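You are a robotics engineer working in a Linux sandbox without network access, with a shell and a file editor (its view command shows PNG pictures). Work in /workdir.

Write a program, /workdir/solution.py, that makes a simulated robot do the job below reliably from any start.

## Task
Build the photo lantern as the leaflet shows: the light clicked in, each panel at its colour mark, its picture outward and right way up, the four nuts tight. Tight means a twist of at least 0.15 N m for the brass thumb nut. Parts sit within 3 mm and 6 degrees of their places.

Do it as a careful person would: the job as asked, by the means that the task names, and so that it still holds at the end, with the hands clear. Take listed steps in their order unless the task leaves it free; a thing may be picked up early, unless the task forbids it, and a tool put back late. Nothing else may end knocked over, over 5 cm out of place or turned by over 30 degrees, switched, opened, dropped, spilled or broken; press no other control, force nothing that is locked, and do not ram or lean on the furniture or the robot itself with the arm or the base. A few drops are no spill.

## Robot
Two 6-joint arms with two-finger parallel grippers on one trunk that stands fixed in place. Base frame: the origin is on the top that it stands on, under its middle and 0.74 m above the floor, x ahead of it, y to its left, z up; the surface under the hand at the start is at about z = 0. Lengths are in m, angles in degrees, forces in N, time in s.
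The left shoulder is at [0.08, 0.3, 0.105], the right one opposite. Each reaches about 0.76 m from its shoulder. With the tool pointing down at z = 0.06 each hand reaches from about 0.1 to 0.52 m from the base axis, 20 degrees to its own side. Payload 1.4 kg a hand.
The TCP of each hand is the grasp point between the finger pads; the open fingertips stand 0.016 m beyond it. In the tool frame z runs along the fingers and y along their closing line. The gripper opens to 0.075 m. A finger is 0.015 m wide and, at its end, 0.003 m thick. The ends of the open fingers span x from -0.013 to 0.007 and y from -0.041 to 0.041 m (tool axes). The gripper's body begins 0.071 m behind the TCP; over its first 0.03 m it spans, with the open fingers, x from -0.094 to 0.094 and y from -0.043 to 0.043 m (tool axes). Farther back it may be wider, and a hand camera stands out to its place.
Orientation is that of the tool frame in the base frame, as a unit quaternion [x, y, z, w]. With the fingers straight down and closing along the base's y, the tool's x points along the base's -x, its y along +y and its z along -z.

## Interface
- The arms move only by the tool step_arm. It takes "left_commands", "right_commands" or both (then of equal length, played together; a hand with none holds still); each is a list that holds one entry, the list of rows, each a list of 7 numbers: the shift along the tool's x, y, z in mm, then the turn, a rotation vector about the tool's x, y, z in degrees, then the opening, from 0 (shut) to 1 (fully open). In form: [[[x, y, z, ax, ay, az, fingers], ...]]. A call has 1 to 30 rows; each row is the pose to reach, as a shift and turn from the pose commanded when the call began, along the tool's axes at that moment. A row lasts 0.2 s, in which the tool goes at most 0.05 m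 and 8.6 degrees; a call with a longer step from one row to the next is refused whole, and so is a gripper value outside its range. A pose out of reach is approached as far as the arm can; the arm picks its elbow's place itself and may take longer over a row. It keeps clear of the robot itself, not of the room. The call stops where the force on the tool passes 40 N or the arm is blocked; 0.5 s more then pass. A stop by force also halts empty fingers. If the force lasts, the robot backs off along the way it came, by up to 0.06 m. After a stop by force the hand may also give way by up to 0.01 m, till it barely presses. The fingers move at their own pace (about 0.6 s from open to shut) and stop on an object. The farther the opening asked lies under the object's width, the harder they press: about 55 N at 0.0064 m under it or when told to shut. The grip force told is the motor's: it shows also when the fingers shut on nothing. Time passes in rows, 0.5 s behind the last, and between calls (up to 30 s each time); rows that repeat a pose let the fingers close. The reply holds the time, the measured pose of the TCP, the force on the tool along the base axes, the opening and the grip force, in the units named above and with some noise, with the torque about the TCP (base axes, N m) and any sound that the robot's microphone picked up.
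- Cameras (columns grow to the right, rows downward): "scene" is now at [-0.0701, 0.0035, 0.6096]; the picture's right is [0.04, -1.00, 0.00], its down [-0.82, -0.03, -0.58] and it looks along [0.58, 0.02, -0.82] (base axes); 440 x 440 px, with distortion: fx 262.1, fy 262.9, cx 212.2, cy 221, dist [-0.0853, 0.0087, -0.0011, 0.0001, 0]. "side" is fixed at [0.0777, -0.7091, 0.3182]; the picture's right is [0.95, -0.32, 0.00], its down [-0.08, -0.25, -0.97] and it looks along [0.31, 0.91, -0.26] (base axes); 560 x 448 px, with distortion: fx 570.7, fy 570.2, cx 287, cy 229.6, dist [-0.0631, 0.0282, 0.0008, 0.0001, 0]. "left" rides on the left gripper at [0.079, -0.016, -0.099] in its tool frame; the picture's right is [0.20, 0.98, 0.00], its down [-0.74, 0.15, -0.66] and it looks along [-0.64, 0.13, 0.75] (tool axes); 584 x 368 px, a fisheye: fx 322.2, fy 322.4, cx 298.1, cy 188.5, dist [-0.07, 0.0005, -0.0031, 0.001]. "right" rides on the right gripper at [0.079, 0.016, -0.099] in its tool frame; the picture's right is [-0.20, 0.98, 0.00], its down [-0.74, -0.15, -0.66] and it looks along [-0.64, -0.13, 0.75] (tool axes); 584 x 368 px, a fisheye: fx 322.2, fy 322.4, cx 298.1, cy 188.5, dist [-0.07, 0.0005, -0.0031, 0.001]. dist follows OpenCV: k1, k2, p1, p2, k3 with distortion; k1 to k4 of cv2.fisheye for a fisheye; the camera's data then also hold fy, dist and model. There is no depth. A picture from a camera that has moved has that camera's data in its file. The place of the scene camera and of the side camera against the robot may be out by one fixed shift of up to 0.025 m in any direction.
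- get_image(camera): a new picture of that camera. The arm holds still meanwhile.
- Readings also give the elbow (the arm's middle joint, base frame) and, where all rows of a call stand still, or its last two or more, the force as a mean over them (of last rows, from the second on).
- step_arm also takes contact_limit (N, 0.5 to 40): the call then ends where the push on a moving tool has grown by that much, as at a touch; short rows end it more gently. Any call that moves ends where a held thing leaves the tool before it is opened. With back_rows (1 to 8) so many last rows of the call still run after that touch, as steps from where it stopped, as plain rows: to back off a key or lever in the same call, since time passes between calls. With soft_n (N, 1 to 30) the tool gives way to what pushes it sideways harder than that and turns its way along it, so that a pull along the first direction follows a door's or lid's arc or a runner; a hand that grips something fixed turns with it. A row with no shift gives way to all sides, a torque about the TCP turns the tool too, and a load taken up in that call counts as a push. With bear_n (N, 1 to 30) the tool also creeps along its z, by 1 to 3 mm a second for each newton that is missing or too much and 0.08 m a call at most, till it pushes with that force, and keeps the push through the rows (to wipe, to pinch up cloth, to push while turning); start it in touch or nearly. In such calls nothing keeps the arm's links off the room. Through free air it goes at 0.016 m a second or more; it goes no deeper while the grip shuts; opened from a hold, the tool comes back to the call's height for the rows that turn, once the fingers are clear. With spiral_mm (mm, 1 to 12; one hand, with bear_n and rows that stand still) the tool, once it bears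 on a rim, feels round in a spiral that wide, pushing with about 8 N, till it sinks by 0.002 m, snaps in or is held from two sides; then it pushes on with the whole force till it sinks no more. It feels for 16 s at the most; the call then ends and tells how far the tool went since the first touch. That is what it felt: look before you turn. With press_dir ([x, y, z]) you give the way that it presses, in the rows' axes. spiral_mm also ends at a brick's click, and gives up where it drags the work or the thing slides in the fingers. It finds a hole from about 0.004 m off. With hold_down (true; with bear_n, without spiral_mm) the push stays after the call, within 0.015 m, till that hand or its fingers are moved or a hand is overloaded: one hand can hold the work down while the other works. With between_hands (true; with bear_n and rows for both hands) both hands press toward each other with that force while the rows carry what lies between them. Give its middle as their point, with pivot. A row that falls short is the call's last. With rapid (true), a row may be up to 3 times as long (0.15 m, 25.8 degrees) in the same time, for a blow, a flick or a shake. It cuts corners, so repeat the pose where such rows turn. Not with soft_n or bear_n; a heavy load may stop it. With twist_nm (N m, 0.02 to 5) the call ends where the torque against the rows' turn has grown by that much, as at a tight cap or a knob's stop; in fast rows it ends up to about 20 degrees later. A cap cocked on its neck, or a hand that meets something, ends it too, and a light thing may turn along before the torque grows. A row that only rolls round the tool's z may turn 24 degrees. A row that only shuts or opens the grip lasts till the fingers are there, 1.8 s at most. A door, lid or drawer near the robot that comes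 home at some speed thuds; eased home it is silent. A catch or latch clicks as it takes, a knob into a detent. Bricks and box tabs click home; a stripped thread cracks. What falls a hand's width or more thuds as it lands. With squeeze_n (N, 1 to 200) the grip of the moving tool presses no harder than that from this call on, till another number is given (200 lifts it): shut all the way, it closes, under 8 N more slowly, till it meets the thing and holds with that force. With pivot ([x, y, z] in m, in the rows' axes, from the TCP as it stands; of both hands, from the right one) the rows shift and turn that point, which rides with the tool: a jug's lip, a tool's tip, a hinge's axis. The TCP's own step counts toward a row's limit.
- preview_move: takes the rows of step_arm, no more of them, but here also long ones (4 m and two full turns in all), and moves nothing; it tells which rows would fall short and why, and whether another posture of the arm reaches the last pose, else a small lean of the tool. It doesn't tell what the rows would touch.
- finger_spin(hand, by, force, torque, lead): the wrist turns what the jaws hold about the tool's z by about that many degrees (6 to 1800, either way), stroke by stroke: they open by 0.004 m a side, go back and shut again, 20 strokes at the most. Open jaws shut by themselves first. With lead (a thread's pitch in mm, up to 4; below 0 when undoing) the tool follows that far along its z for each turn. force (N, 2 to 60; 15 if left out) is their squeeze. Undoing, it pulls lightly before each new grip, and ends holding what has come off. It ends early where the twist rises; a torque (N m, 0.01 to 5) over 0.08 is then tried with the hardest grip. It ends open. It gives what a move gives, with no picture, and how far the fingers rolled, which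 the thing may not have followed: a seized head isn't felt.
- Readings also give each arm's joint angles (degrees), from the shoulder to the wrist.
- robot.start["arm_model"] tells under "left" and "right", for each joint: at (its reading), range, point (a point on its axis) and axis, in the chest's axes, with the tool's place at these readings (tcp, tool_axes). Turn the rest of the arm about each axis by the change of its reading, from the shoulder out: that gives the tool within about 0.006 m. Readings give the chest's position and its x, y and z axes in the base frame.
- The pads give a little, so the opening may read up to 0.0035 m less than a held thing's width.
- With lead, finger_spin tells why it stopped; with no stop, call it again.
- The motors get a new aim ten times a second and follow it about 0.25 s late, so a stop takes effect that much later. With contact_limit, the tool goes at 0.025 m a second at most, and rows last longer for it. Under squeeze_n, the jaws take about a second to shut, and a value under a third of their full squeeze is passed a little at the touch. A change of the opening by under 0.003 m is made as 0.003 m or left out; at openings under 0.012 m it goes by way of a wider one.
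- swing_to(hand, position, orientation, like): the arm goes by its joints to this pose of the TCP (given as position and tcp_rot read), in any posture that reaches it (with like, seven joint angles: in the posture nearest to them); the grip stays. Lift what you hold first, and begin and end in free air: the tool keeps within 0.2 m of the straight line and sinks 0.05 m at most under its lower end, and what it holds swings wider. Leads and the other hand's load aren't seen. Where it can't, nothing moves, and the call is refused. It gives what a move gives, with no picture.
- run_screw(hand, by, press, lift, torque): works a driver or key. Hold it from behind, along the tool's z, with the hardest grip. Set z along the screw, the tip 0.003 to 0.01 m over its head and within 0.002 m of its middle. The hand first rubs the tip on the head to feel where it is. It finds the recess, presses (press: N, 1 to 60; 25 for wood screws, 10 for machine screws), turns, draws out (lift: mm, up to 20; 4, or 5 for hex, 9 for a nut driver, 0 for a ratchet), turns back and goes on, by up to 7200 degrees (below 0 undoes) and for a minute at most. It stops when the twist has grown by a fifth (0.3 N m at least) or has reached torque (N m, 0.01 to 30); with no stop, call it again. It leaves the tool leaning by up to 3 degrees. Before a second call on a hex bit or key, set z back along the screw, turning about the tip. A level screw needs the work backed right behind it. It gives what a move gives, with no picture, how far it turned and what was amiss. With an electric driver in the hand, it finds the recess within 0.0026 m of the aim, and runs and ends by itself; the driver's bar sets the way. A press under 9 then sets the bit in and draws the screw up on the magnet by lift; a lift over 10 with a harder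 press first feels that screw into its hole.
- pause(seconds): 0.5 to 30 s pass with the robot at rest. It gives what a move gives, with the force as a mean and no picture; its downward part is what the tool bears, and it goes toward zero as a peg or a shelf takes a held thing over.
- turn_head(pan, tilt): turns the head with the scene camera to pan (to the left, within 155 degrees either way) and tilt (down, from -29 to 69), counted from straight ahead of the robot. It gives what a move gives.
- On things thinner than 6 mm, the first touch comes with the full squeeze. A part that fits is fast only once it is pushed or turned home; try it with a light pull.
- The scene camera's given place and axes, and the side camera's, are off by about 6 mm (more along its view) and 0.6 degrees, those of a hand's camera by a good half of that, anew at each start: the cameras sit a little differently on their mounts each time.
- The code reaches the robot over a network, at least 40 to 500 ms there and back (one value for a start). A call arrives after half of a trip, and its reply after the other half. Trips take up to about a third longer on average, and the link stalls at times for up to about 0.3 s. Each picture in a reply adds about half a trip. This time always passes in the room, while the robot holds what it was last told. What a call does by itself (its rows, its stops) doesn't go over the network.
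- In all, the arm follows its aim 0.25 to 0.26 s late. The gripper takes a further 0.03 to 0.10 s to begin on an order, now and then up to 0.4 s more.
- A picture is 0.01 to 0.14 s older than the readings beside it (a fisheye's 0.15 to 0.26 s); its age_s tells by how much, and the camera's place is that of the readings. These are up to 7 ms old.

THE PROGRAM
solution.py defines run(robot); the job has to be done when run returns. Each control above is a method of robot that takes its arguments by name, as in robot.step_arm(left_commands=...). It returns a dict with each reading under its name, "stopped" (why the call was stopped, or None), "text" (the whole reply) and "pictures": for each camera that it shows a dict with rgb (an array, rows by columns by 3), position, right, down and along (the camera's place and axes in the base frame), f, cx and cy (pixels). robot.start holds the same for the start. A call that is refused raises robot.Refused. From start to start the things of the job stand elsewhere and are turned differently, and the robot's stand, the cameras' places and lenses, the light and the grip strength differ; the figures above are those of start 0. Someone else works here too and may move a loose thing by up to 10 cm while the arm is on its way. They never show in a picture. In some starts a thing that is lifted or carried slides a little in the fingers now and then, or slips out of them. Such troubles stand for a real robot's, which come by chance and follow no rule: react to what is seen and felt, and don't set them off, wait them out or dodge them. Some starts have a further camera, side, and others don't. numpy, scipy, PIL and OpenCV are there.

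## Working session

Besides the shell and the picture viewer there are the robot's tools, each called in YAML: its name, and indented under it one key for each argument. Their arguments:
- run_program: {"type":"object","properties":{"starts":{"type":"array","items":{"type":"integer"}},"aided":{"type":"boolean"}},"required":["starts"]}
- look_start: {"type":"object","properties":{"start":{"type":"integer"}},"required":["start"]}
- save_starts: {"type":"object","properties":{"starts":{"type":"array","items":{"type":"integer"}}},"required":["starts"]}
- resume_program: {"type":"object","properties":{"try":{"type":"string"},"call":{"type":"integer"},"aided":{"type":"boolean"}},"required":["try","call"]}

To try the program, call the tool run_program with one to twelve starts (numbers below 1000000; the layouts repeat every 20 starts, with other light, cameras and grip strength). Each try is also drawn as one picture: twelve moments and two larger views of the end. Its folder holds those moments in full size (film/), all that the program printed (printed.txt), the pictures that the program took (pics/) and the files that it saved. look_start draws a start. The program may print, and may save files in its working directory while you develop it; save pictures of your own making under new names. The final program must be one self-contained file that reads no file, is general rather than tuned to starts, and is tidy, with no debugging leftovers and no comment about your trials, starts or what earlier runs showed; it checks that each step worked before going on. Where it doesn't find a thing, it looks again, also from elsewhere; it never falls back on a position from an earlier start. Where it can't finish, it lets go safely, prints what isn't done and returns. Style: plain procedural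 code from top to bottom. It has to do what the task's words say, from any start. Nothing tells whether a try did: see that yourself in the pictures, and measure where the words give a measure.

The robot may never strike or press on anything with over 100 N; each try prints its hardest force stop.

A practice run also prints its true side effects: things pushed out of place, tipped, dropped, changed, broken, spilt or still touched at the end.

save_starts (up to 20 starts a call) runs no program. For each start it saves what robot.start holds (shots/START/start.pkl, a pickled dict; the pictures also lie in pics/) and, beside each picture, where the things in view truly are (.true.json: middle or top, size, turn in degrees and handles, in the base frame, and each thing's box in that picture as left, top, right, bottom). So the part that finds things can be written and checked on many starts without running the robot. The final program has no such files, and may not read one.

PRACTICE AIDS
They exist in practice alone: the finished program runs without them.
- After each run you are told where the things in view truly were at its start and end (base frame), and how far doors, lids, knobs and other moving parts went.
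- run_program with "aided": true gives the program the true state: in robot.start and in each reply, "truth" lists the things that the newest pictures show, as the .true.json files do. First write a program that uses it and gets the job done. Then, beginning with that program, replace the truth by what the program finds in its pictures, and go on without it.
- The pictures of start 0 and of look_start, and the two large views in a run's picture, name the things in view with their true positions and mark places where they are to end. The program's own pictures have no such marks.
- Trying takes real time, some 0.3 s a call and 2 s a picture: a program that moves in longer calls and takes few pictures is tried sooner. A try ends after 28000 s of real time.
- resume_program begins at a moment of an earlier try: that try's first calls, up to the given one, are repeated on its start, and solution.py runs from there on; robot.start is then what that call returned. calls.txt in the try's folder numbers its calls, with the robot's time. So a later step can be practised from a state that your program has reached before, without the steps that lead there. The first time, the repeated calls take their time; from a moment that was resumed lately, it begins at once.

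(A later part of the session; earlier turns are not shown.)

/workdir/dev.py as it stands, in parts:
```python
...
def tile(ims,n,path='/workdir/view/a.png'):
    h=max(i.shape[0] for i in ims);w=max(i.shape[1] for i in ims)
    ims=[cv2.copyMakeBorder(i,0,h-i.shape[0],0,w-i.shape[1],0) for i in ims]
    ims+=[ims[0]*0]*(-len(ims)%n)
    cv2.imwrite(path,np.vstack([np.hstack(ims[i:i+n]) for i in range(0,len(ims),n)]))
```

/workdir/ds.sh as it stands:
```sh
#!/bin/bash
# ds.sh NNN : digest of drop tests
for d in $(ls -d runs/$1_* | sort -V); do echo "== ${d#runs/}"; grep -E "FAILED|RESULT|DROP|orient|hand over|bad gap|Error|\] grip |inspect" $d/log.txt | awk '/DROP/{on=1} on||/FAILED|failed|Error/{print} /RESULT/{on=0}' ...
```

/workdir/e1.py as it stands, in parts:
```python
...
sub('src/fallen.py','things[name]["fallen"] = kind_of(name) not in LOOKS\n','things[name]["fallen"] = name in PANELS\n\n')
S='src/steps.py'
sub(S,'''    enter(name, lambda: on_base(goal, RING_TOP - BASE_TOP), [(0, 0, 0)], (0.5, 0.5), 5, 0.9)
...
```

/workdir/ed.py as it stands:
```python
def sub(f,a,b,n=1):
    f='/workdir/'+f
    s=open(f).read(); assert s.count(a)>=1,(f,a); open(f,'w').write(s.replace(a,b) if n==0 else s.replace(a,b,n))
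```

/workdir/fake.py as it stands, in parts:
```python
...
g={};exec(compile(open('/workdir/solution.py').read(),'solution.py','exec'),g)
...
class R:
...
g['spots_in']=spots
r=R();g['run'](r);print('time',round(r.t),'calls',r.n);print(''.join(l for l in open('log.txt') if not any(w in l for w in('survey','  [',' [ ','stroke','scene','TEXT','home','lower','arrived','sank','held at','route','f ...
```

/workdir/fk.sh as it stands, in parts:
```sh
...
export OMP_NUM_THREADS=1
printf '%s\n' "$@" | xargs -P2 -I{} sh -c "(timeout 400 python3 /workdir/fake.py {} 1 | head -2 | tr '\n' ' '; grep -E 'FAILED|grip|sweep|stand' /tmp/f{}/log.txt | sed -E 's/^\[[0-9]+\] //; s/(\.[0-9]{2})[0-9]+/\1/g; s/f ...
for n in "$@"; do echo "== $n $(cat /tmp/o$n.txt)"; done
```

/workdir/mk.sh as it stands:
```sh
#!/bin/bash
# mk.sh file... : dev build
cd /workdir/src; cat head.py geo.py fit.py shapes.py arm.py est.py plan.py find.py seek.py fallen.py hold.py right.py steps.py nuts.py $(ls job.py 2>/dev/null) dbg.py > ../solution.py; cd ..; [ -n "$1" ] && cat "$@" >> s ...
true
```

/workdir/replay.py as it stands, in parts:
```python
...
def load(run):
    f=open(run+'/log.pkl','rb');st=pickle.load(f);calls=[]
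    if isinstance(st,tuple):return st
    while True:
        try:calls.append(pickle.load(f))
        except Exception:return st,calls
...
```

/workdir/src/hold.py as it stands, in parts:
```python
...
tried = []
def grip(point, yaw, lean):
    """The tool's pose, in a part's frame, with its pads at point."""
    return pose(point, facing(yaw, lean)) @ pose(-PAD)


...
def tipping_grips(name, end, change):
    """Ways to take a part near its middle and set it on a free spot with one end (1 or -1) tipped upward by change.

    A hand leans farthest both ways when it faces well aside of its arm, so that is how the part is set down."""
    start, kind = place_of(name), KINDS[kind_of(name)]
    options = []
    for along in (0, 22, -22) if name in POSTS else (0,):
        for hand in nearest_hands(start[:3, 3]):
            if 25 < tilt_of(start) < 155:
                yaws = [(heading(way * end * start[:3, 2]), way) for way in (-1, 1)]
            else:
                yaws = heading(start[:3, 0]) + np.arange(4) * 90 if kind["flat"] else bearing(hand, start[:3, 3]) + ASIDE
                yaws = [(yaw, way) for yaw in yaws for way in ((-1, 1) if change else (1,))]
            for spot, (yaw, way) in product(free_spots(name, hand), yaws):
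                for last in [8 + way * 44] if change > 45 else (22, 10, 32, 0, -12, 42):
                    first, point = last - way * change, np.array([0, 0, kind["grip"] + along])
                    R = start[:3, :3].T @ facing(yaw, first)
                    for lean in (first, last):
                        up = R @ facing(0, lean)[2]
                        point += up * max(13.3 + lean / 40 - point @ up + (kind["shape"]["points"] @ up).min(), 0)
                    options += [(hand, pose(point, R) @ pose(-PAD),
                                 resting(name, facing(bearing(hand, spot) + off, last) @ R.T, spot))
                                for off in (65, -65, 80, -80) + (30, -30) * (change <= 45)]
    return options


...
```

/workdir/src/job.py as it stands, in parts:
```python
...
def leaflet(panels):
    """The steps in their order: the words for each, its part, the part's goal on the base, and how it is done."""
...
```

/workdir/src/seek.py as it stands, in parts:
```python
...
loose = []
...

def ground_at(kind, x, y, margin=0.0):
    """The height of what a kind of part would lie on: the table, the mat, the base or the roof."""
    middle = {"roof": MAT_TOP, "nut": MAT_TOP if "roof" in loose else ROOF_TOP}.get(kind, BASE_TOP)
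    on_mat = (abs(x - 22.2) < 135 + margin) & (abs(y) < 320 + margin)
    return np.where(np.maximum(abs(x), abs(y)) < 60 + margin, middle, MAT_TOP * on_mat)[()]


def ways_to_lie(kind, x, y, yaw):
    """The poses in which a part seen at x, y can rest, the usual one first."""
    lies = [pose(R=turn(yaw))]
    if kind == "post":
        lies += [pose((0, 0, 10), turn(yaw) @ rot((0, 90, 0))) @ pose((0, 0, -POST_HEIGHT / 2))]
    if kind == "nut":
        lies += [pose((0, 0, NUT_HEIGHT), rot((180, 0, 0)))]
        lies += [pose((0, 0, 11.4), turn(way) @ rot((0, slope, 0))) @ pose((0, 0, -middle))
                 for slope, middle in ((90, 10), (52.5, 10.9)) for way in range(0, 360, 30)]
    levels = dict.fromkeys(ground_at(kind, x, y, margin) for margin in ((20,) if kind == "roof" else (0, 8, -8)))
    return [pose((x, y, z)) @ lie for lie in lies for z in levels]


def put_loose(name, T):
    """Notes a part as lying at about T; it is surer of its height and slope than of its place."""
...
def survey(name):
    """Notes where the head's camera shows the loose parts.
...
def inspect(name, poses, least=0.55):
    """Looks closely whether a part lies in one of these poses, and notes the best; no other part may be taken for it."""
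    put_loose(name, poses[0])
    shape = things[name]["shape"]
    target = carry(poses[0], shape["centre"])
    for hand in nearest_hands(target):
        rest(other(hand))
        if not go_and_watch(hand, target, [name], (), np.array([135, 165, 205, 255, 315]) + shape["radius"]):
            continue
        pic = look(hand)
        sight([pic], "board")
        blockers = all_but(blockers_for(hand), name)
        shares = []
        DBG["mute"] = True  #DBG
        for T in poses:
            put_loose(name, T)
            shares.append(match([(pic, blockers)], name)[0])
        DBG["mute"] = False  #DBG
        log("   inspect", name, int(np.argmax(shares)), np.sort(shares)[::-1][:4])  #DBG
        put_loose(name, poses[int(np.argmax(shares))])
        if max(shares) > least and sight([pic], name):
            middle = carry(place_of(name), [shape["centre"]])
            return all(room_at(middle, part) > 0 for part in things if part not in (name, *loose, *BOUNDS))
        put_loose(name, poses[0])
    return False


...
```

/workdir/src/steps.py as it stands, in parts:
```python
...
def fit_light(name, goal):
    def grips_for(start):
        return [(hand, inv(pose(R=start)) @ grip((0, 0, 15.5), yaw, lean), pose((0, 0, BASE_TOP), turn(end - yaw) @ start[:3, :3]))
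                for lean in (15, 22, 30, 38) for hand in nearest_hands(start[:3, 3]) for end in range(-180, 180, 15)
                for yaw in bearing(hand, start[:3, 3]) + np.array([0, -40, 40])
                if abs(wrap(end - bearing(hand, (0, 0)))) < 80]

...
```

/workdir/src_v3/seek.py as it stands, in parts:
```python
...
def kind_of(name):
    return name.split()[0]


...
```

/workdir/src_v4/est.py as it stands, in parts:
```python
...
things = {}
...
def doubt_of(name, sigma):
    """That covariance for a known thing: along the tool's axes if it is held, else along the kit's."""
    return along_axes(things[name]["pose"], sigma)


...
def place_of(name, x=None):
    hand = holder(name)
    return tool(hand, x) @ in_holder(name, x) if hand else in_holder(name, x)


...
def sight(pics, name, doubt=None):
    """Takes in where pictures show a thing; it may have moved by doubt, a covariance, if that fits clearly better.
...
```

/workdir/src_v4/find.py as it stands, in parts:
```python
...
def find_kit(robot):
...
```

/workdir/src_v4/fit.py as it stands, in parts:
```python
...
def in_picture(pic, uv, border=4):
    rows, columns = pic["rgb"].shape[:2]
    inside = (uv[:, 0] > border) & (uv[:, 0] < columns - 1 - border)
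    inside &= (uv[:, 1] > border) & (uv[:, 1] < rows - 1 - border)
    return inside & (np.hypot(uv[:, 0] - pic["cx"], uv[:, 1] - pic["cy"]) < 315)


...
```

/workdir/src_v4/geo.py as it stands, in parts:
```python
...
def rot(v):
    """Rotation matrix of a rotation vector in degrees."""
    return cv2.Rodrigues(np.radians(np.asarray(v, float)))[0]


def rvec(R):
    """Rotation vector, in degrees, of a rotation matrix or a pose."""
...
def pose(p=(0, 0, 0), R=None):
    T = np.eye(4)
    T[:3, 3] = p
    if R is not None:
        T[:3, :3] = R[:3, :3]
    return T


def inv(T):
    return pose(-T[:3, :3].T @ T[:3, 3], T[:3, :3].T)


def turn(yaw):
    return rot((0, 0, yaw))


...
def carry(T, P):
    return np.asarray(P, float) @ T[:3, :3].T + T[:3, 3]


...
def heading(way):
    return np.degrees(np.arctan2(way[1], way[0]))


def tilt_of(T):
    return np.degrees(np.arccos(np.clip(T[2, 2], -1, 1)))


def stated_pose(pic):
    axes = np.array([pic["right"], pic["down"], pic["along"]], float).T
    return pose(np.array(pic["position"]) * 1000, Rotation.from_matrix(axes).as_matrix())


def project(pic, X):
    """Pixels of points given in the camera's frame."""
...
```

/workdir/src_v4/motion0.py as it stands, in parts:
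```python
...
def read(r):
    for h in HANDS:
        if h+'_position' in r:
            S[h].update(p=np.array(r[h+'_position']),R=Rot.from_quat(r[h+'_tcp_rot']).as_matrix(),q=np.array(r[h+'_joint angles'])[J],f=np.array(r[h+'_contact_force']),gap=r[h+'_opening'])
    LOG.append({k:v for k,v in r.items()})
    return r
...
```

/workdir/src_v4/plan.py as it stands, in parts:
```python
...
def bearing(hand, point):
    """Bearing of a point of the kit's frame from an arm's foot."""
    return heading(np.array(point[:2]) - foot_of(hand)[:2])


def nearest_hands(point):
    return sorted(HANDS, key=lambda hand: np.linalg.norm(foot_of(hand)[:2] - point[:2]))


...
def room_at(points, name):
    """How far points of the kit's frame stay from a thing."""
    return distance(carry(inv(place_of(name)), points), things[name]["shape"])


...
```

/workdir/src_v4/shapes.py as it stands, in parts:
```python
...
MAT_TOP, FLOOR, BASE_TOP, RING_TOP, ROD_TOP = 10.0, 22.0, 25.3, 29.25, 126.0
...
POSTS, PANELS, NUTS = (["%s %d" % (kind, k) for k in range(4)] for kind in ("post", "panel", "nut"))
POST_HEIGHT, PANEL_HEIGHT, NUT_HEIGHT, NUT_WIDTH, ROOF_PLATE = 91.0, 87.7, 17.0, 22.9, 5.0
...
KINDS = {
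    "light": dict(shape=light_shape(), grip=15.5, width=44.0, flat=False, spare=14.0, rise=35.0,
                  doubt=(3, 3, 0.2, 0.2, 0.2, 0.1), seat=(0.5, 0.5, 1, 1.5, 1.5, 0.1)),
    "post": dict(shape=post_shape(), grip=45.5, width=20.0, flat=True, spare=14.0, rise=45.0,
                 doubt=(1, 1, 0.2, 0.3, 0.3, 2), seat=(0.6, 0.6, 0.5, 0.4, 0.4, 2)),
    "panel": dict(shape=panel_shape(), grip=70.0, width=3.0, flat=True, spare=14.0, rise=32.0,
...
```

run_program:
  starts: [3,7,9,12,15,16,18,19]
  aided: true

```text
start 3: the program ran to its end; ended at 245 s after 125 calls; force stops 0; side effects: none; picture: runs/023_start3/film.png
truly, at the start (base frame, m): lantern post middle [0.407, 0.18, 0.056], turned -90.0 degrees; red lantern panel middle [0.375, -0.23, 0.054], turned -90.0 degrees; lantern post middle [0.345, 0.18, 0.056], turned -90.0 degrees; yellow lantern panel middle [0.309, -0.122, 0.054], turned -90.0 degrees; lantern post middle [0.407, 0.25, 0.056], turned -90.0 degrees; green lantern panel middle [0.309, -0.23, 0.054], turned -90.0 degrees; lantern post middle [0.345, 0.25, 0.056], turned -90.0 degrees; blue lantern panel middle [0.375, -0.122, 0.054], turned -90.0 degrees; lantern roof middle [0.207, 0.263, 0.028], turned -124.0 degrees; lantern puck light middle [0.41, 0.069, 0.023], turned -14.0 degrees; brass thumb nut middle [0.144, -0.063, 0.009], turned 151.0 degrees; brass thumb nut middle [0.236, -0.096, 0.019], turned -47.0 degrees; brass thumb nut middle [0.157, -0.208, 0.009], turned -19.0 degrees; brass thumb nut middle [0.217, -0.254, 0.019], turned -90.0 degrees; photo lantern leaflet middle [0.564, -0.048, 0.133], turned -91.0 degrees; lantern base middle [0.283, 0.03, 0.068], turned -90.0 degrees
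truly, at the end (base frame, m): lantern post middle [0.407, 0.18, 0.056], turned -89.0 degrees; red lantern panel middle [0.375, -0.23, 0.054], turned -90.0 degrees; lantern post middle [0.345, 0.18, 0.056], turned -90.0 degrees; yellow lantern panel middle [0.309, -0.122, 0.054], turned -90.0 degrees; lantern post middle [0.407, 0.25, 0.056], turned -90.0 degrees; green lantern panel middle [0.309, -0.23, 0.054], turned -90.0 degrees; lantern post middle [0.453, 0.077, 0.01], turned 180.0 degrees; blue lantern panel middle [0.375, -0.122, 0.054], turned -90.0 degrees; lantern roof middle [0.207, 0.263, 0.028], turned -124.0 degrees; lantern puck light middle [0.283, 0.03, 0.038], turned -89.0 degrees; brass thumb nut middle [0.144, -0.063, 0.009], turned 151.0 degrees; brass thumb nut middle [0.236, -0.096, 0.019], turned -47.0 degrees; brass thumb nut middle [0.157, -0.208, 0.009], turned -19.0 degrees; brass thumb nut middle [0.217, -0.254, 0.019], turned -90.0 degrees; lantern kit board middle [0.305, 0.03, 0.013], turned -90.0 degrees; lantern base middle [0.283, 0.03, 0.068], turned -90.0 degrees
ENDED TypeError("can't multiply sequence by non-int of type 'numpy.bool'")

start 7: the program ran to its end; ended at 1478 s after 568 calls; force stops 0; side effects: none; picture: runs/023_start7/film.png
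truly, at the start (base frame, m): lantern post middle [0.457, 0.18, 0.056], turned -90.0 degrees; red lantern panel middle [0.425, -0.23, 0.054], turned -90.0 degrees; lantern post middle [0.395, 0.18, 0.056], turned -90.0 degrees; yellow lantern panel middle [0.359, -0.122, 0.054], turned -90.0 degrees; lantern post middle [0.457, 0.25, 0.056], turned -90.0 degrees; green lantern panel middle [0.359, -0.23, 0.054], turned -90.0 degrees; lantern post middle [0.395, 0.25, 0.056], turned -90.0 degrees; blue lantern panel middle [0.425, -0.122, 0.054], turned -90.0 degrees; lantern roof middle [0.288, 0.296, 0.028], turned -131.0 degrees; lantern puck light middle [0.452, -0.028, 0.023], turned 108.0 degrees; brass thumb nut middle [0.199, -0.07, 0.011], turned -83.0 degrees; brass thumb nut middle [0.241, -0.167, 0.019], turned 37.0 degrees; brass thumb nut middle [0.227, -0.212, 0.019], turned -168.0 degrees; brass thumb nut middle [0.284, -0.269, 0.019], turned -48.0 degrees; photo lantern leaflet middle [0.612, 0.103, 0.133], turned -88.0 degrees; lantern base middle [0.333, 0.03, 0.068], turned -90.0 degrees
truly, at the end (base frame, m): lantern post middle [0.457, 0.18, 0.056], turned -90.0 degrees; red lantern panel middle [0.425, -0.23, 0.054], turned -90.0 degrees; lantern post middle [0.46, 0.134, 0.02], turned -8.0 degrees; yellow lantern panel middle [0.359, -0.122, 0.054], turned -90.0 degrees; lantern post middle [0.457, 0.25, 0.056], turned -90.0 degrees; green lantern panel middle [0.359, -0.23, 0.054], turned -90.0 degrees; lantern post middle [0.378, -0.015, 0.068], turned -1.0 degrees; blue lantern panel middle [0.425, -0.122, 0.054], turned -90.0 degrees; lantern roof middle [0.288, 0.296, 0.028], turned -131.0 degrees; lantern puck light middle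 [0.374, 0.024, 0.047], turned -178.0 degrees; brass thumb nut middle [0.199, -0.07, 0.011], turned -83.0 degrees; brass thumb nut middle [0.241, -0.167, 0.019], turned 37.0 degrees; brass thumb nut middle [0.227, -0.212, 0.019], turned -168.0 degrees; brass thumb nut middle [0.284, -0.269, 0.019], turned -48.0 degrees; lantern kit board middle [0.355, 0.03, 0.013], turned -90.0 degrees; lantern base middle [0.333, 0.03, 0.068], turned -90.0 degrees
ENDED TypeError("can't multiply sequence by non-int of type 'numpy.bool'")

start 9: the program ran to its end; ended at 339 s after 178 calls; force stops 0; side effects: none; picture: runs/023_start9/film.png
truly, at the start (base frame, m): lantern post middle [0.457, 0.23, 0.056], turned -90.0 degrees; red lantern panel middle [0.425, -0.18, 0.054], turned -90.0 degrees; lantern post middle [0.395, 0.23, 0.056], turned -90.0 degrees; yellow lantern panel middle [0.359, -0.072, 0.054], turned -90.0 degrees; lantern post middle [0.457, 0.3, 0.056], turned -90.0 degrees; green lantern panel middle [0.359, -0.18, 0.054], turned -90.0 degrees; lantern post middle [0.395, 0.3, 0.056], turned -90.0 degrees; blue lantern panel middle [0.425, -0.072, 0.054], turned -90.0 degrees; lantern roof middle [0.26, 0.321, 0.028], turned 94.0 degrees; lantern puck light middle [0.468, 0.12, 0.023], turned -115.0 degrees; brass thumb nut middle [0.247, -0.049, 0.019], turned -25.0 degrees; brass thumb nut middle [0.267, -0.096, 0.019], turned -90.0 degrees; brass thumb nut middle [0.225, -0.141, 0.019], turned 82.0 degrees; brass thumb nut middle [0.178, -0.156, 0.009], turned 82.0 degrees; lantern base middle [0.333, 0.08, 0.068], turned -90.0 degrees; lantern kit board middle [0.355, 0.08, 0.013], turned -90.0 degrees
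truly, at the end (base frame, m): lantern post middle [0.457, 0.23, 0.056], turned -90.0 degrees; red lantern panel middle [0.425, -0.18, 0.054], turned -90.0 degrees; lantern post middle [0.457, 0.174, 0.02], turned -93.0 degrees; yellow lantern panel middle [0.359, -0.072, 0.054], turned -90.0 degrees; lantern post middle [0.457, 0.3, 0.056], turned -91.0 degrees; green lantern panel middle [0.359, -0.18, 0.054], turned -90.0 degrees; lantern post middle [0.378, 0.035, 0.068], turned -90.0 degrees; blue lantern panel middle [0.425, -0.072, 0.054], turned -90.0 degrees; lantern roof middle [0.26, 0.321, 0.028], turned 94.0 degrees; lantern puck light middle [0.333, 0.08, 0.038], turned -157.0 degrees; brass thumb nut middle [0.247, -0.049, 0.019], turned -25.0 degrees; brass thumb nut middle [0.267, -0.096, 0.019], turned -90.0 degrees; brass thumb nut middle [0.225, -0.141, 0.019], turned 82.0 degrees; brass thumb nut middle [0.178, -0.156, 0.009], turned 82.0 degrees; lantern kit board middle [0.355, 0.08, 0.013], turned -90.0 degrees; lantern base middle [0.333, 0.08, 0.068], turned -90.0 degrees
ENDED TypeError("can't multiply sequence by non-int of type 'numpy.bool'")

start 12: the program ran to its end; ended at 415 s after 186 calls; force stops 0; side effects: none; picture: runs/023_start12/film.png
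truly, at the start (base frame, m): lantern post middle [0.457, 0.23, 0.056], turned -90.0 degrees; red lantern panel middle [0.425, -0.18, 0.054], turned -90.0 degrees; lantern post middle [0.395, 0.23, 0.056], turned -90.0 degrees; yellow lantern panel middle [0.359, -0.072, 0.054], turned -90.0 degrees; lantern post middle [0.457, 0.3, 0.056], turned -90.0 degrees; green lantern panel middle [0.359, -0.18, 0.054], turned -90.0 degrees; lantern post middle [0.395, 0.3, 0.056], turned -90.0 degrees; blue lantern panel middle [0.425, -0.072, 0.054], turned -90.0 degrees; lantern roof middle [0.216, 0.312, 0.028], turned 169.0 degrees; lantern puck light middle [0.44, 0.118, 0.023], turned 107.0 degrees; brass thumb nut middle [0.207, -0.073, 0.009], turned -62.0 degrees; brass thumb nut middle [0.267, -0.096, 0.019], turned -90.0 degrees; brass thumb nut middle [0.234, -0.145, 0.019], turned 126.0 degrees; brass thumb nut middle [0.281, -0.173, 0.019], turned -167.0 degrees; lantern base middle [0.333, 0.08, 0.068], turned -90.0 degrees; lantern kit board middle [0.355, 0.08, 0.013], turned -90.0 degrees
truly, at the end (base frame, m): lantern post middle [0.457, 0.23, 0.056], turned -90.0 degrees; red lantern panel middle [0.425, -0.18, 0.054], turned -90.0 degrees; lantern post middle [0.458, 0.166, 0.02], turned -110.0 degrees; yellow lantern panel middle [0.359, -0.072, 0.054], turned -90.0 degrees; lantern post middle [0.457, 0.3, 0.056], turned -90.0 degrees; green lantern panel middle [0.359, -0.18, 0.054], turned -90.0 degrees; lantern post middle [0.378, 0.034, 0.068], turned 0.0 degrees; blue lantern panel middle [0.425, -0.072, 0.054], turned -90.0 degrees; lantern roof middle [0.215, 0.312, 0.028], turned 169.0 degrees; lantern puck light middle [0.333, 0.08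, 0.038], turned 55.0 degrees; brass thumb nut middle [0.207, -0.073, 0.009], turned -62.0 degrees; brass thumb nut middle [0.267, -0.096, 0.019], turned -90.0 degrees; brass thumb nut middle [0.234, -0.145, 0.019], turned 126.0 degrees; brass thumb nut middle [0.281, -0.173, 0.019], turned -167.0 degrees; lantern kit board middle [0.355, 0.08, 0.013], turned -90.0 degrees; lantern base middle [0.333, 0.08, 0.068], turned -90.0 degrees
ENDED TypeError("can't multiply sequence by non-int of type 'numpy.bool'")

start 15: the program ran to its end; ended at 1172 s after 453 calls; force stops 0; side effects: none; picture: runs/023_start15/film.png
truly, at the start (base frame, m): lantern post middle [0.457, 0.13, 0.056], turned -90.0 degrees; red lantern panel middle [0.425, -0.28, 0.054], turned -90.0 degrees; lantern post middle [0.395, 0.13, 0.056], turned -90.0 degrees; yellow lantern panel middle [0.359, -0.172, 0.054], turned -90.0 degrees; lantern post middle [0.457, 0.2, 0.056], turned -90.0 degrees; green lantern panel middle [0.359, -0.28, 0.054], turned -90.0 degrees; lantern post middle [0.395, 0.2, 0.056], turned -90.0 degrees; blue lantern panel middle [0.425, -0.172, 0.054], turned -90.0 degrees; lantern roof middle [0.224, 0.226, 0.028], turned -179.0 degrees; lantern puck light middle [0.468, 0.007, 0.023], turned 25.0 degrees; brass thumb nut middle [0.25, -0.114, 0.019], turned -70.0 degrees; brass thumb nut middle [0.221, -0.166, 0.019], turned -19.0 degrees; brass thumb nut middle [0.253, -0.26, 0.019], turned 31.0 degrees; brass thumb nut middle [0.242, -0.378, 0.009], turned 95.0 degrees; lantern kit board middle [0.355, -0.02, 0.013], turned -90.0 degrees; lantern base middle [0.333, -0.02, 0.068], turned -90.0 degrees
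truly, at the end (base frame, m): lantern post middle [0.457, 0.13, 0.056], turned -90.0 degrees; red lantern panel middle [0.425, -0.28, 0.054], turned -90.0 degrees; lantern post middle [0.455, 0.109, 0.02], turned -97.0 degrees; yellow lantern panel middle [0.359, -0.172, 0.054], turned -90.0 degrees; lantern post middle [0.457, 0.2, 0.056], turned -90.0 degrees; green lantern panel middle [0.359, -0.28, 0.054], turned -90.0 degrees; lantern post middle [0.378, -0.065, 0.068], turned -90.0 degrees; blue lantern panel middle [0.425, -0.172, 0.054], turned -90.0 degrees; lantern roof middle [0.224, 0.226, 0.028], turned -179.0 degrees; lantern puck light middle [0.507, 0.028, 0.024], turned -17.0 degrees; brass thumb nut middle [0.25, -0.114, 0.019], turned -70.0 degrees; brass thumb nut middle [0.221, -0.166, 0.019], turned -19.0 degrees; brass thumb nut middle [0.253, -0.26, 0.019], turned 31.0 degrees; brass thumb nut middle [0.242, -0.378, 0.009], turned 95.0 degrees; lantern base middle [0.333, -0.02, 0.068], turned -90.0 degrees; lantern kit board middle [0.355, -0.02, 0.013], turned -90.0 degrees
ENDED TypeError("can't multiply sequence by non-int of type 'numpy.bool'")

start 16: the program ran to its end; ended at 460 s after 187 calls; force stops 0; side effects: none; picture: runs/023_start16/film.png
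truly, at the start (base frame, m): lantern post middle [0.457, 0.13, 0.056], turned -90.0 degrees; red lantern panel middle [0.425, -0.28, 0.054], turned -90.0 degrees; lantern post middle [0.395, 0.13, 0.056], turned -90.0 degrees; yellow lantern panel middle [0.359, -0.172, 0.054], turned -90.0 degrees; lantern post middle [0.457, 0.2, 0.056], turned -90.0 degrees; green lantern panel middle [0.359, -0.28, 0.054], turned -90.0 degrees; lantern post middle [0.395, 0.2, 0.056], turned -90.0 degrees; blue lantern panel middle [0.425, -0.172, 0.054], turned -90.0 degrees; lantern roof middle [0.223, 0.125, 0.028], turned 90.0 degrees; lantern puck light middle [0.452, -0.087, 0.023], turned -112.0 degrees; brass thumb nut middle [0.198, -0.179, 0.011], turned 81.0 degrees; brass thumb nut middle [0.267, -0.196, 0.019], turned -90.0 degrees; brass thumb nut middle [0.178, -0.238, 0.009], turned -96.0 degrees; brass thumb nut middle [0.241, -0.324, 0.019], turned -15.0 degrees; lantern kit board middle [0.355, -0.02, 0.013], turned -90.0 degrees; lantern base middle [0.333, -0.02, 0.068], turned -90.0 degrees
truly, at the end (base frame, m): lantern post middle [0.457, 0.13, 0.056], turned -90.0 degrees; red lantern panel middle [0.425, -0.28, 0.054], turned -90.0 degrees; lantern post middle [0.415, 0.129, 0.02], turned -145.0 degrees; yellow lantern panel middle [0.359, -0.172, 0.054], turned -90.0 degrees; lantern post middle [0.457, 0.2, 0.056], turned -90.0 degrees; green lantern panel middle [0.359, -0.28, 0.054], turned -90.0 degrees; lantern post middle [0.377, -0.064, 0.068], turned 90.0 degrees; blue lantern panel middle [0.425, -0.172, 0.054], turned -90.0 degrees; lantern roof middle [0.223, 0.125, 0.028], turned 90.0 degrees; lantern puck light middle [0.333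, -0.02, 0.038], turned -154.0 degrees; brass thumb nut middle [0.198, -0.179, 0.011], turned 81.0 degrees; brass thumb nut middle [0.267, -0.196, 0.019], turned -90.0 degrees; brass thumb nut middle [0.178, -0.238, 0.009], turned -96.0 degrees; brass thumb nut middle [0.241, -0.324, 0.019], turned -15.0 degrees; lantern base middle [0.333, -0.02, 0.068], turned -90.0 degrees; lantern kit board middle [0.355, -0.02, 0.013], turned -90.0 degrees
ENDED TypeError("can't multiply sequence by non-int of type 'numpy.bool'")

start 18: the program ran to its end; ended at 1292 s after 519 calls; force stops 0; side effects: none; picture: runs/023_start18/film.png
truly, at the start (base frame, m): lantern post middle [0.457, 0.13, 0.056], turned -90.0 degrees; red lantern panel middle [0.425, -0.28, 0.054], turned -90.0 degrees; lantern post middle [0.395, 0.13, 0.056], turned -90.0 degrees; yellow lantern panel middle [0.359, -0.172, 0.054], turned -90.0 degrees; lantern post middle [0.457, 0.2, 0.056], turned -90.0 degrees; green lantern panel middle [0.359, -0.28, 0.054], turned -90.0 degrees; lantern post middle [0.395, 0.2, 0.056], turned -90.0 degrees; blue lantern panel middle [0.425, -0.172, 0.054], turned -90.0 degrees; lantern roof middle [0.276, 0.281, 0.028], turned -95.0 degrees; lantern puck light middle [0.45, -0.093, 0.023], turned 86.0 degrees; brass thumb nut middle [0.209, -0.116, 0.01], turned -134.0 degrees; brass thumb nut middle [0.204, -0.205, 0.009], turned -25.0 degrees; brass thumb nut middle [0.267, -0.25, 0.019], turned -90.0 degrees; brass thumb nut middle [0.267, -0.304, 0.019], turned -90.0 degrees; lantern kit board middle [0.355, -0.02, 0.013], turned -90.0 degrees; lantern base middle [0.333, -0.02, 0.068], turned -90.0 degrees
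truly, at the end (base frame, m): lantern post middle [0.457, 0.13, 0.056], turned -90.0 degrees; red lantern panel middle [0.425, -0.28, 0.054], turned -90.0 degrees; lantern post middle [0.395, 0.13, 0.056], turned -90.0 degrees; yellow lantern panel middle [0.359, -0.172, 0.054], turned -90.0 degrees; lantern post middle [0.457, 0.2, 0.056], turned -90.0 degrees; green lantern panel middle [0.359, -0.28, 0.054], turned -90.0 degrees; lantern post middle [0.469, 0.098, 0.02], turned 140.0 degrees; blue lantern panel middle [0.425, -0.172, 0.054], turned -90.0 degrees; lantern roof middle [0.276, 0.281, 0.028], turned -95.0 degrees; lantern puck light middle [0.384, 0.234, 0.023], turned -127.0 degrees; brass thumb nut middle [0.209, -0.116, 0.01], turned -134.0 degrees; brass thumb nut middle [0.204, -0.205, 0.009], turned -25.0 degrees; brass thumb nut middle [0.267, -0.25, 0.019], turned -90.0 degrees; brass thumb nut middle [0.267, -0.304, 0.019], turned -90.0 degrees; lantern kit board middle [0.355, -0.02, 0.013], turned -90.0 degrees; lantern base middle [0.333, -0.02, 0.068], turned -90.0 degrees
ENDED TypeError("can't multiply sequence by non-int of type 'numpy.bool'")

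start 19: the program ran to its end; ended at 527 s after 213 calls; force stops 0; side effects: none; picture: runs/023_start19/film.png
truly, at the start (base frame, m): lantern post middle [0.457, 0.13, 0.056], turned -90.0 degrees; red lantern panel middle [0.425, -0.28, 0.054], turned -90.0 degrees; lantern post middle [0.395, 0.13, 0.056], turned -90.0 degrees; yellow lantern panel middle [0.359, -0.172, 0.054], turned -90.0 degrees; lantern post middle [0.457, 0.2, 0.056], turned -90.0 degrees; green lantern panel middle [0.359, -0.28, 0.054], turned -90.0 degrees; lantern post middle [0.395, 0.2, 0.056], turned -90.0 degrees; blue lantern panel middle [0.425, -0.172, 0.054], turned -90.0 degrees; lantern roof middle [0.287, 0.15, 0.028], turned 1.0 degrees; lantern puck light middle [0.452, 0.012, 0.023], turned 28.0 degrees; brass thumb nut middle [0.246, -0.117, 0.019], turned -14.0 degrees; brass thumb nut middle [0.279, -0.162, 0.019], turned 20.0 degrees; brass thumb nut middle [0.225, -0.214, 0.019], turned -169.0 degrees; brass thumb nut middle [0.251, -0.333, 0.019], turned -59.0 degrees; lantern kit board middle [0.355, -0.02, 0.013], turned -90.0 degrees; lantern base middle [0.333, -0.02, 0.068], turned -90.0 degrees
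truly, at the end (base frame, m): lantern post middle [0.457, 0.13, 0.056], turned -90.0 degrees; red lantern panel middle [0.425, -0.28, 0.054], turned -90.0 degrees; lantern post middle [0.395, 0.13, 0.056], turned -88.0 degrees; yellow lantern panel middle [0.359, -0.172, 0.054], turned -90.0 degrees; lantern post middle [0.457, 0.2, 0.056], turned -90.0 degrees; green lantern panel middle [0.359, -0.28, 0.054], turned -90.0 degrees; lantern post middle [0.369, 0.119, 0.02], turned -152.0 degrees; blue lantern panel middle [0.425, -0.172, 0.054], turned -90.0 degrees; lantern roof middle [0.287, 0.15, 0.028], turned 1.0 degrees; lantern puck light middle [0.422, -0.005, 0.026], turned 20.0 degrees; brass thumb nut middle [0.246, -0.117, 0.019], turned -14.0 degrees; brass thumb nut middle [0.279, -0.162, 0.019], turned 21.0 degrees; brass thumb nut middle [0.225, -0.214, 0.019], turned -169.0 degrees; brass thumb nut middle [0.251, -0.333, 0.019], turned -59.0 degrees; lantern base middle [0.333, -0.02, 0.068], turned -90.0 degrees; lantern kit board middle [0.355, -0.02, 0.013], turned -90.0 degrees
ENDED TypeError("can't multiply sequence by non-int of type 'numpy.bool'")
```

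```bash
cd /workdir && sed -i 's/(30, -30) \* (change <= 45)/(() if change > 45 else (30, -30))/' src/hold.py && ./ds.sh 023 | cut -c1-900
```

```text
== 023_start3
44 DROP light|i0.59|i0.55|i0.76]|61 glight 1.0 left |97 RESULT light ok
109 DROP post|i0.68| try: _insist(name,goal,fit); log('RESULT',name,'ok')|TypeError: can't multiply sequence by non-int of type 'numpy.bool'|
== 023_start7
47 DROP light|i0.]|i0.]|i0.]|i0.]|i0.]|i0.|i0.|i0.|i0.|i0.]|i0.]|i0.|i0.|i0.]|i0.]|i0.]|i0.]|i0.]|i0.]|i0.]|149 F the light wasn't found|i0.|i0.|i0.]|i0.]|i0.|i0.|i0.|i0.|i0.]|i0.]|i0.|i0.|i0.]|i0.]|229 F the light wasn't found|i0.|i0.|i0.]|i0.|i0.|i0.|i0.|i0.]|i0.]|i0.|i0.|i0.]|i0.]|i0.]|306 F the light wasn't found|i0.|i0.|i0.]|i0.]|i0.|i0.|i0.|i0.|i0.|i0.|i0.]|i0.]|i0.|i0.|i0.]|i0.]|i0.]|i0.]|i0.|i0.|i0.]|i0.]|415 F the light wasn't found|i0.]|i0.]|i0.]|i0.]|i0.|i0.|i0.|i0.|i0.]|i0.]|i0.|i0.|i0.]|i0.]|492 F the light wasn't found|492 RESULT light failed the light wasn't found
504 DROP post|i0.72|509 g1.0 left |540 RESULT ok
552 DROP post|i0.8| try: _insist(name,goal,fit); log('RESULT',name,'ok')|TypeError: can't multiply sequence by non-int of type 'numpy.bool'|
== 023_start9
46 DROP light|i0.77|51 glight 1.0 left |86 RESULT light ok
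98 DROP post|i0.|i0.|i0.79|121 g0.39 left |150 RESULT ok
162 DROP post|i0.83| try: _insist(name,goal,fit); log('RESULT',name,'ok')|TypeError: can't multiply sequence by non-int of type 'numpy.bool'|
== 023_start12
40 DROP light|i0.6|i0.59|i0.69]|59 glight 1.0 left |94 RESULT light ok
106 DROP post|i0.54|i0.89|125 g1.0 left |154 RESULT ok
166 DROP post|i0.58|i0.88| try: _insist(name,goal,fit); log('RESULT',name,'ok')|TypeError: can't multiply sequence by non-int of type 'numpy.bool'|
== 023_start15
52 DROP light|i0.]|i0.]|i0.]|i0.]|i0.]|i0.]|i0.]|i0.]|i0.]|119 F the light wasn't found|i0.]|i0.]|i0.]|i0.]|i0.]|i0.]|i0.]|i0.|i0.|182 F the light wasn't found|i0.]|i0.]|i0.]|i0.]|i0.]|i0.]|i0.]|242 F the light wasn't found|i0.]|i0.]|i0.]|i0.]|i0.]|i0.]|i0.]|i0.]|299 F the light wasn't found|i0.]|i0.]|i0.]|i0.]|i0.]|i0.]|i0.]|i0.|i0.|i0.]|365 F the light wasn't found|365 RESULT light failed the light wasn't found
382 DROP post|i0.81|387 g1.0 left |425 RESULT ok
437 DROP post|i0.81| try: _insist(name,goal,fit); log('RESULT',name,'ok')|TypeError: can't multiply sequence by non-int of type 'numpy.bool'|
== 023_start16
45 DROP light|i0.64]|53 glight 0.77 right |93 RESULT light ok
105 DROP post|i0.75|121 g0.32 left |159 RESULT ok
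171 DROP post|i0.86| try: _insist(name,goal,fit); log('RESULT',name,'ok')|TypeError: can't multiply sequence by non-int of type 'numpy.bool'|
== 023_start18
46 DROP light|i0.]|i0.]|i0.]|i0.]|i0.]|i0.]|i0.]|i0.]|i0.]|i0.]|i0.]|i0.]|i0.]|i0.|i0.|139 F the light wasn't found|i0.]|i0.]|i0.]|i0.]|i0.]|i0.]|i0.]|i0.]|i0.]|i0.]|i0.]|i0.]|i0.]|i0.]|i0.]|228 F the light wasn't found|i0.]|i0.]|i0.]|i0.]|i0.]|i0.]|i0.|i0.|i0.]|i0.]|i0.]|i0.]|i0.]|i0.|i0.|318 F the light wasn't found|i0.]|i0.]|i0.]|i0.]|i0.]|i0.]|i0.|i0.|i0.]|i0.]|i0.|i0.]|i0.]|i0.|i0.|406 F the light wasn't found|i0.]|i0.]|i0.]|i0.]|i0.]|i0.]|i0.]|i0.]|i0.]|i0.]|i0.]|i0.|i0.|487 F the light wasn't found|487 RESULT light failed the light wasn't found
499 DROP post|i0.53|i0.65| try: _insist(name,goal,fit); log('RESULT',name,'ok')|TypeError: can't multiply sequence by non-int of type 'numpy.bool'|
== 023_start19
41 DROP light|i0.]|i0.]|i0.]|i0.67]|74 glight 1.0 left |76 F the light wasn't where it had been|i0.52|i0.55|i0.5]|i0.]|i0.]|i0.67]|114 glight 0.85 left |116 F the light wasn't where it had been|i0.59|i0.56|i0.56]|129 glight 0.81 right |131 F the light wasn't where it had been|i0.66|i0.56|i0.51]|i0.]|i0.67]|163 glight 0.76 right |167 F the light wasn't where it had been|i0.58|i0.|i0.58]|180 glight 0.6 left |183 F the light wasn't where it had been|183 RESULT light failed the light wasn't where it had been
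198 DROP post|i0.66| try: _insist(name,goal,fit); log('RESULT',name,'ok')|TypeError: can't multiply sequence by non-int of type 'numpy.bool'|
```

```bash
cd /workdir && cat > t58.py <<'EOF'
import cv2,numpy as np,glob,json,sys
from replay import load
import dev
ims=[]
for s,first in ((7,47),(15,52),(18,46),(19,41)):
    st,calls=load(f'runs/023_start{s}'); got={}
    for i,(k,kw,r) in enumerate(calls[first:first+110]):
        if k!='get_image': continue
        cam=kw['camera']; pic=r['pictures'][cam]
        t=[o for o in r.get('truth',[]) if 'light' in o['name']]
        if not t: continue
        p=np.array(t[0]['centre'])*1000; X=dev.carry(dev.inv(dev.stated_pose(pic)),p); uv=dev.project(pic,X)
        if not dev.in_picture(pic,uv[None],25)[0]: continue
        key='s' if cam=='scene' else 'h'
        if key not in got or np.linalg.norm(X)<got[key][0]-1: got[key]=(np.linalg.norm(X),pic,uv,t[0])
    for key in 'sh':
        if key in got:
            d,pic,uv,t=got[key]; r=int(70*pic['f']/d); im=cv2.getRectSubPix(pic['rgb'][:,:,::-1].copy(),(2*r,2*r),tuple(map(float,uv))); ims.append(cv2.resize(im,(240,240),interpolation=cv2.INTER_CUBIC))
    print(s,{k:v for k,v in t.items() if k in('centre','tilt','yaw','size')})
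dev.tile(ims,4)
EOF
python3 t58.py
```

```text
7 {'centre': [0.374, 0.024, 0.047], 'size': [0.044, 0.044, 0.025], 'yaw': -178.0, 'tilt': 90}
15 {'centre': [0.507, 0.028, 0.024], 'size': [0.044, 0.044, 0.025], 'yaw': -17.0, 'tilt': 50}
18 {'centre': [0.384, 0.234, 0.023], 'size': [0.044, 0.044, 0.025], 'yaw': -127.0, 'tilt': 180}
19 {'centre': [0.422, -0.005, 0.026], 'size': [0.044, 0.044, 0.025], 'yaw': 20.0, 'tilt': 11}
```

View /workdir/view/a.png

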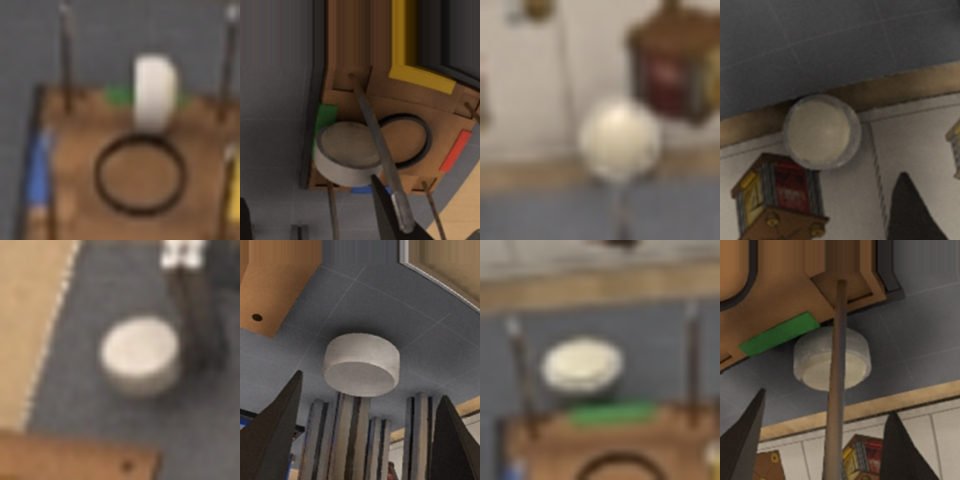

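```bash
cd /workdir && cat > e2.py <<'EOF'
from ed import sub
sub('src/seek.py','''    if kind == "nut":
        lies += [pose((0, 0, NUT_HEIGHT), rot((180, 0, 0)))]
        lies += [pose((0, 0, 11.4), turn(way) @ rot((0, slope, 0))) @ pose((0, 0, -middle))
                 for slope, middle in ((90, 10), (52.5, 10.9)) for way in range(0, 360, 30)]
''','''    if kind in RESTS:
        lies += [pose((0, 0, height), turn(way) @ rot((0, slope, 0))) @ pose((0, 0, -10))
                 for slope, height in RESTS[kind] for way in range(0, 360 if slope < 180 else 1, 30)]
''')
sub('src/seek.py','''

def ground_at(''','''# The other ways in which the round parts can rest: their slope, and the height of their middle.
RESTS = {"light": ((180, 14), (90, 22), (45, 22)), "nut": ((180, 7), (90, 11.4), (52.5, 10.9))}


def ground_at(''')
sub('src/seek.py','''        if max(shares) > least and sight([pic], name):
''','''        if max(shares) > least and sight([pic], name, doubt_of(name, (2, 2, 3, 8, 8, 1))):
''')
sub('src/steps.py','''        return [(hand, inv(pose(R=start)) @ grip((0, 0, 15.5), yaw, lean), pose((0, 0, BASE_TOP), turn(end - yaw) @ start[:3, :3]))
                for lean in (15, 22, 30, 38) for hand in nearest_hands(start[:3, 3]) for end in range(-180, 180, 15)
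                for yaw in bearing(hand, start[:3, 3]) + np.array([0, -40, 40])
''','''        return [(hand, grip((0, 0, 15.5), yaw, lean), pose((0, 0, BASE_TOP), turn(end - yaw)))
                for lean in (15, 22, 30, 38) for hand in nearest_hands(start[:3, 3]) for end in range(-180, 180, 15)
                for yaw in bearing(hand, start[:3, 3]) + np.array([0, -40, 40]) - rvec(start)[2]
''')
EOF
python3 e2.py; ./mk.sh
cat > fake2.py <<'EOF'
"""fake2.py layout kind n: dry runs of the step for a part that lies anyhow"""
import sys,time
src=open('/workdir/fake.py').read(); exec(src[:src.index("r=R();g['run']")])
r=R(); g['link']['robot']=r; globals().update({k:v for k,v in g.items() if k not in('pick','press','R')})
find_kit(r); loose.extend(['light','roof',*NUTS]); survey('light'); kind=sys.argv[2]; rng=np.random.default_rng(int(sys.argv[1]))
import copy; keep=copy.deepcopy((arms,belief,things,r.T,r.q,r.a))
def insp(name,poses,least=0):
    T=place_of(name); put_loose(name,min(poses,key=lambda P:-P[:3,2]@T[:3,2]+abs(P[2,3]-T[2,3])/99)); return True
g['inspect']=insp
def stop(*a,**k): raise StopIteration
g['sink']=stop
for n in range(int(sys.argv[3])):
    c=copy.deepcopy(keep); [(d.clear(),d.update(e)) for d,e in zip((arms,belief,things,r.T,r.q,r.a),c)]; tried.clear(); open('log.txt','w')
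    _,name,goal,fit_=[s for s in leaflet({}) if kind_of(s[1] or 'x')==kind][0]
    while True:
        x,y=rng.uniform(-130,165),rng.uniform(-100,250)*(1 if kind=='post' else rng.choice([-1,1])); ways=ways_to_lie(kind,x,y,rng.uniform(0,360)); ways=[w for w in ways if tilt_of(w)>25]
        T=ways[0] if rng.random()<.3 else ways[rng.integers(len(ways))]; P=carry(T,KINDS[kind]['shape']['points'])+(0,0,.6)
        if all(room_at(P,k)>0 for k in things if k!=name): break
    put_loose(name,T); t=time.time()
    try: fit_(name,goal)
    except StopIteration: res='OK'
    except Failed as e: res='FAILED %s'%e
    print(sys.argv[1],carry(T,things[name]['shape']['centre']).round(),round(tilt_of(T)),round(heading(T[:3,2])),res,[l.split(name)[1].split()[0][:4]+l.split(name)[1].split()[1][0] for l in open('log.txt') if '] grip' in l],'%.0fs'%(time.time()-t),flush=True)
EOF
export OMP_NUM_THREADS=1; (timeout 560 python3 fake2.py 3 post 12 > /tmp/a0.txt 2>&1 & timeout 560 python3 fake2.py 16 post 12 > /tmp/a1.txt 2>&1; wait); cat /tmp/a0.txt /tmp/a1.txt | tail -40
```

```text
    ~~~~^^^^^^^^^^^^^^^^^^^^^^^^^^^^^^^^^^^^^^^^^^^^^^^^^^^^^^^^^^^^^^^^^^^^^^^^^^^^^^^^^^^^^^^^^^^^^
                              for lean in (22, 28, 34, 40, 46) for height in (64, 54) for hand in HANDS
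                              ^^^^^^^^^^^^^^^^^^^^^^^^^^^^^^^^^^^^^^^^^^^^^^^^^^^^^^^^^^^^^^^^^^^^^^^^^
                              for yaw in (0, -90, 90, 180) for end in (0, -90, 90)], entry + CARRY, ("base",))
                              ^^^^^^^^^^^^^^^^^^^^^^^^^^^^^^^^^^^^^^^^^^^^^^^^^^^^^^^^^^^^^^^^^^^^^^^^^^^^^^^^
  File "solution.py", line 2225, in take
    set_aside(name)
    ~~~~~~~~~^^^^^^
  File "solution.py", line 2197, in set_aside
    changes = [(1, tilt - 6)] + [(-1, 174 - tilt)] * (tilt > 86)
                                ~~~~~~~~~~~~~~~~~~~^~~~~~~~~~~~~
TypeError: can't multiply sequence by non-int of type 'numpy.bool'
Traceback (most recent call last):
  File "solution.py", line 2223, in take
    hand, G, goal = choose_grip(name, grips_for(start) if tilt_of(start) < 25 else [], fall, close, least)
                    ~~~~~~~~~~~^^^^^^^^^^^^^^^^^^^^^^^^^^^^^^^^^^^^^^^^^^^^^^^^^^^^^^^^^^^^^^^^^^^^^^^^^^^
  File "solution.py", line 1910, in choose_grip
    raise Failed("no way was found to hold the %s" % name)
Failed: no way was found to hold the post 1

During handling of the above exception, another exception occurred:

Traceback (most recent call last):
  File "/workdir/fake2.py", line 20, in <module>
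    try: fit_(name,goal)
         ~~~~^^^^^^^^^^^
  File "solution.py", line 2412, in fit_post
    take(name, lambda start: [(hand, grip((0, 0, height), yaw, lean), goal @ pose(R=turn(end - yaw)))
    ~~~~^^^^^^^^^^^^^^^^^^^^^^^^^^^^^^^^^^^^^^^^^^^^^^^^^^^^^^^^^^^^^^^^^^^^^^^^^^^^^^^^^^^^^^^^^^^^^
  File "solution.py", line 2225, in take
    set_aside(name)
    ~~~~~~~~~^^^^^^
  File "solution.py", line 2197, in set_aside
    changes = [(1, tilt - 6)] + [(-1, 174 - tilt)] * (tilt > 86)
                                ~~~~~~~~~~~~~~~~~~~^~~~~~~~~~~~~
TypeError: can't multiply sequence by non-int of type 'numpy.bool'
```

```bash
cd /workdir && sed -i 's/return np.degrees(np.arccos(np.clip(T\[2, 2\], -1, 1)))/return float(np.degrees(np.arccos(np.clip(T[2, 2], -1, 1))))/' src/geo.py; ./mk.sh; export OMP_NUM_THREADS=1; (timeout 560 python3 fake2.py 3 post 12 > /tmp/a0.txt 2>&1 & timeout 560 python3 fake2.py 16 post 12 > /tmp/a1.txt 2>&1; wait); tail -n 14 /tmp/a0.txt /tmp/a1.txt | cut -c1-170
```

```text
==> /tmp/a0.txt <==
3 [-105.  -17.   20.] 90 -72 OK ['1.0r', '1.0r', '1.0r'] 5s
3 [-46. 127.  20.] 90 -109 OK ['1.0r', '1.0r', '1.0r'] 7s
3 [142. -28.  20.] 90 -54 OK ['0.44r', '1.0r', '1.0r'] 8s
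3 [-115.  138.   20.] 90 133 OK ['0.28r', '1.0r', '1.0r'] 11s
3 [ 26. -28.  35.] 90 -93 FAILED no way was found to hold the post 1 [] 6s
3 [39. 11. 35.] 90 -137 FAILED no way was found to hold the post 1 [] 6s
3 [ 28. 228.  20.] 90 45 OK ['0.92r', '1.0r', '1.0r'] 7s
3 [ 67. 210.  20.] 90 0 FAILED no way was found to hold the post 1 [] 4s
3 [ 29. 208.  20.] 90 19 OK ['1.0r', '1.0r', '1.0r', '1.0l'] 9s
3 [ 16. 174.  20.] 90 -174 OK ['1.0r', '1.0r'] 4s
3 [-130.   19.   10.] 90 -83 OK ['0.76r', '1.0r', '1.0r'] 11s
3 [ 35. 132.  20.] 90 -44 FAILED no way was found to hold the post 1 [] 5s

==> /tmp/a1.txt <==
16 [67. 23. 35.] 90 115 OK ['0.37r', '1.0r', '1.0r'] 10s
16 [-104.  -44.   20.] 90 -88 OK ['1.0r', '1.0r'] 7s
16 [ -2. -57.  35.] 90 -27 FAILED no way was found to hold the post 1 [] 6s
16 [ 67. -22.  35.] 90 -5 OK ['0.59r', '1.0r', '1.0r'] 7s
16 [-40.  14.  35.] 90 -121 FAILED no way was found to hold the post 1 [] 4s
16 [ 76. 120.  20.] 90 -5 FAILED no way was found to hold the post 1 [] 4s
16 [ 23. 227.  20.] 90 21 OK ['1.0r', '1.0r', '1.0r'] 8s
16 [  3. 149.  20.] 90 -22 FAILED no way was found to hold the post 1 [] 3s
16 [-1. 23. 35.] 90 -106 OK ['0.49r', '1.0r', '1.0r'] 10s
16 [-12. 230.  20.] 90 56 OK ['0.76r', '1.0r', '1.0r'] 8s
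16 [-48. -40.  35.] 90 161 OK ['0.63r', '1.0r', '1.0r'] 11s
16 [111. 187.  20.] 90 -179 FAILED no way was found to hold the post 1 [] 3s
```

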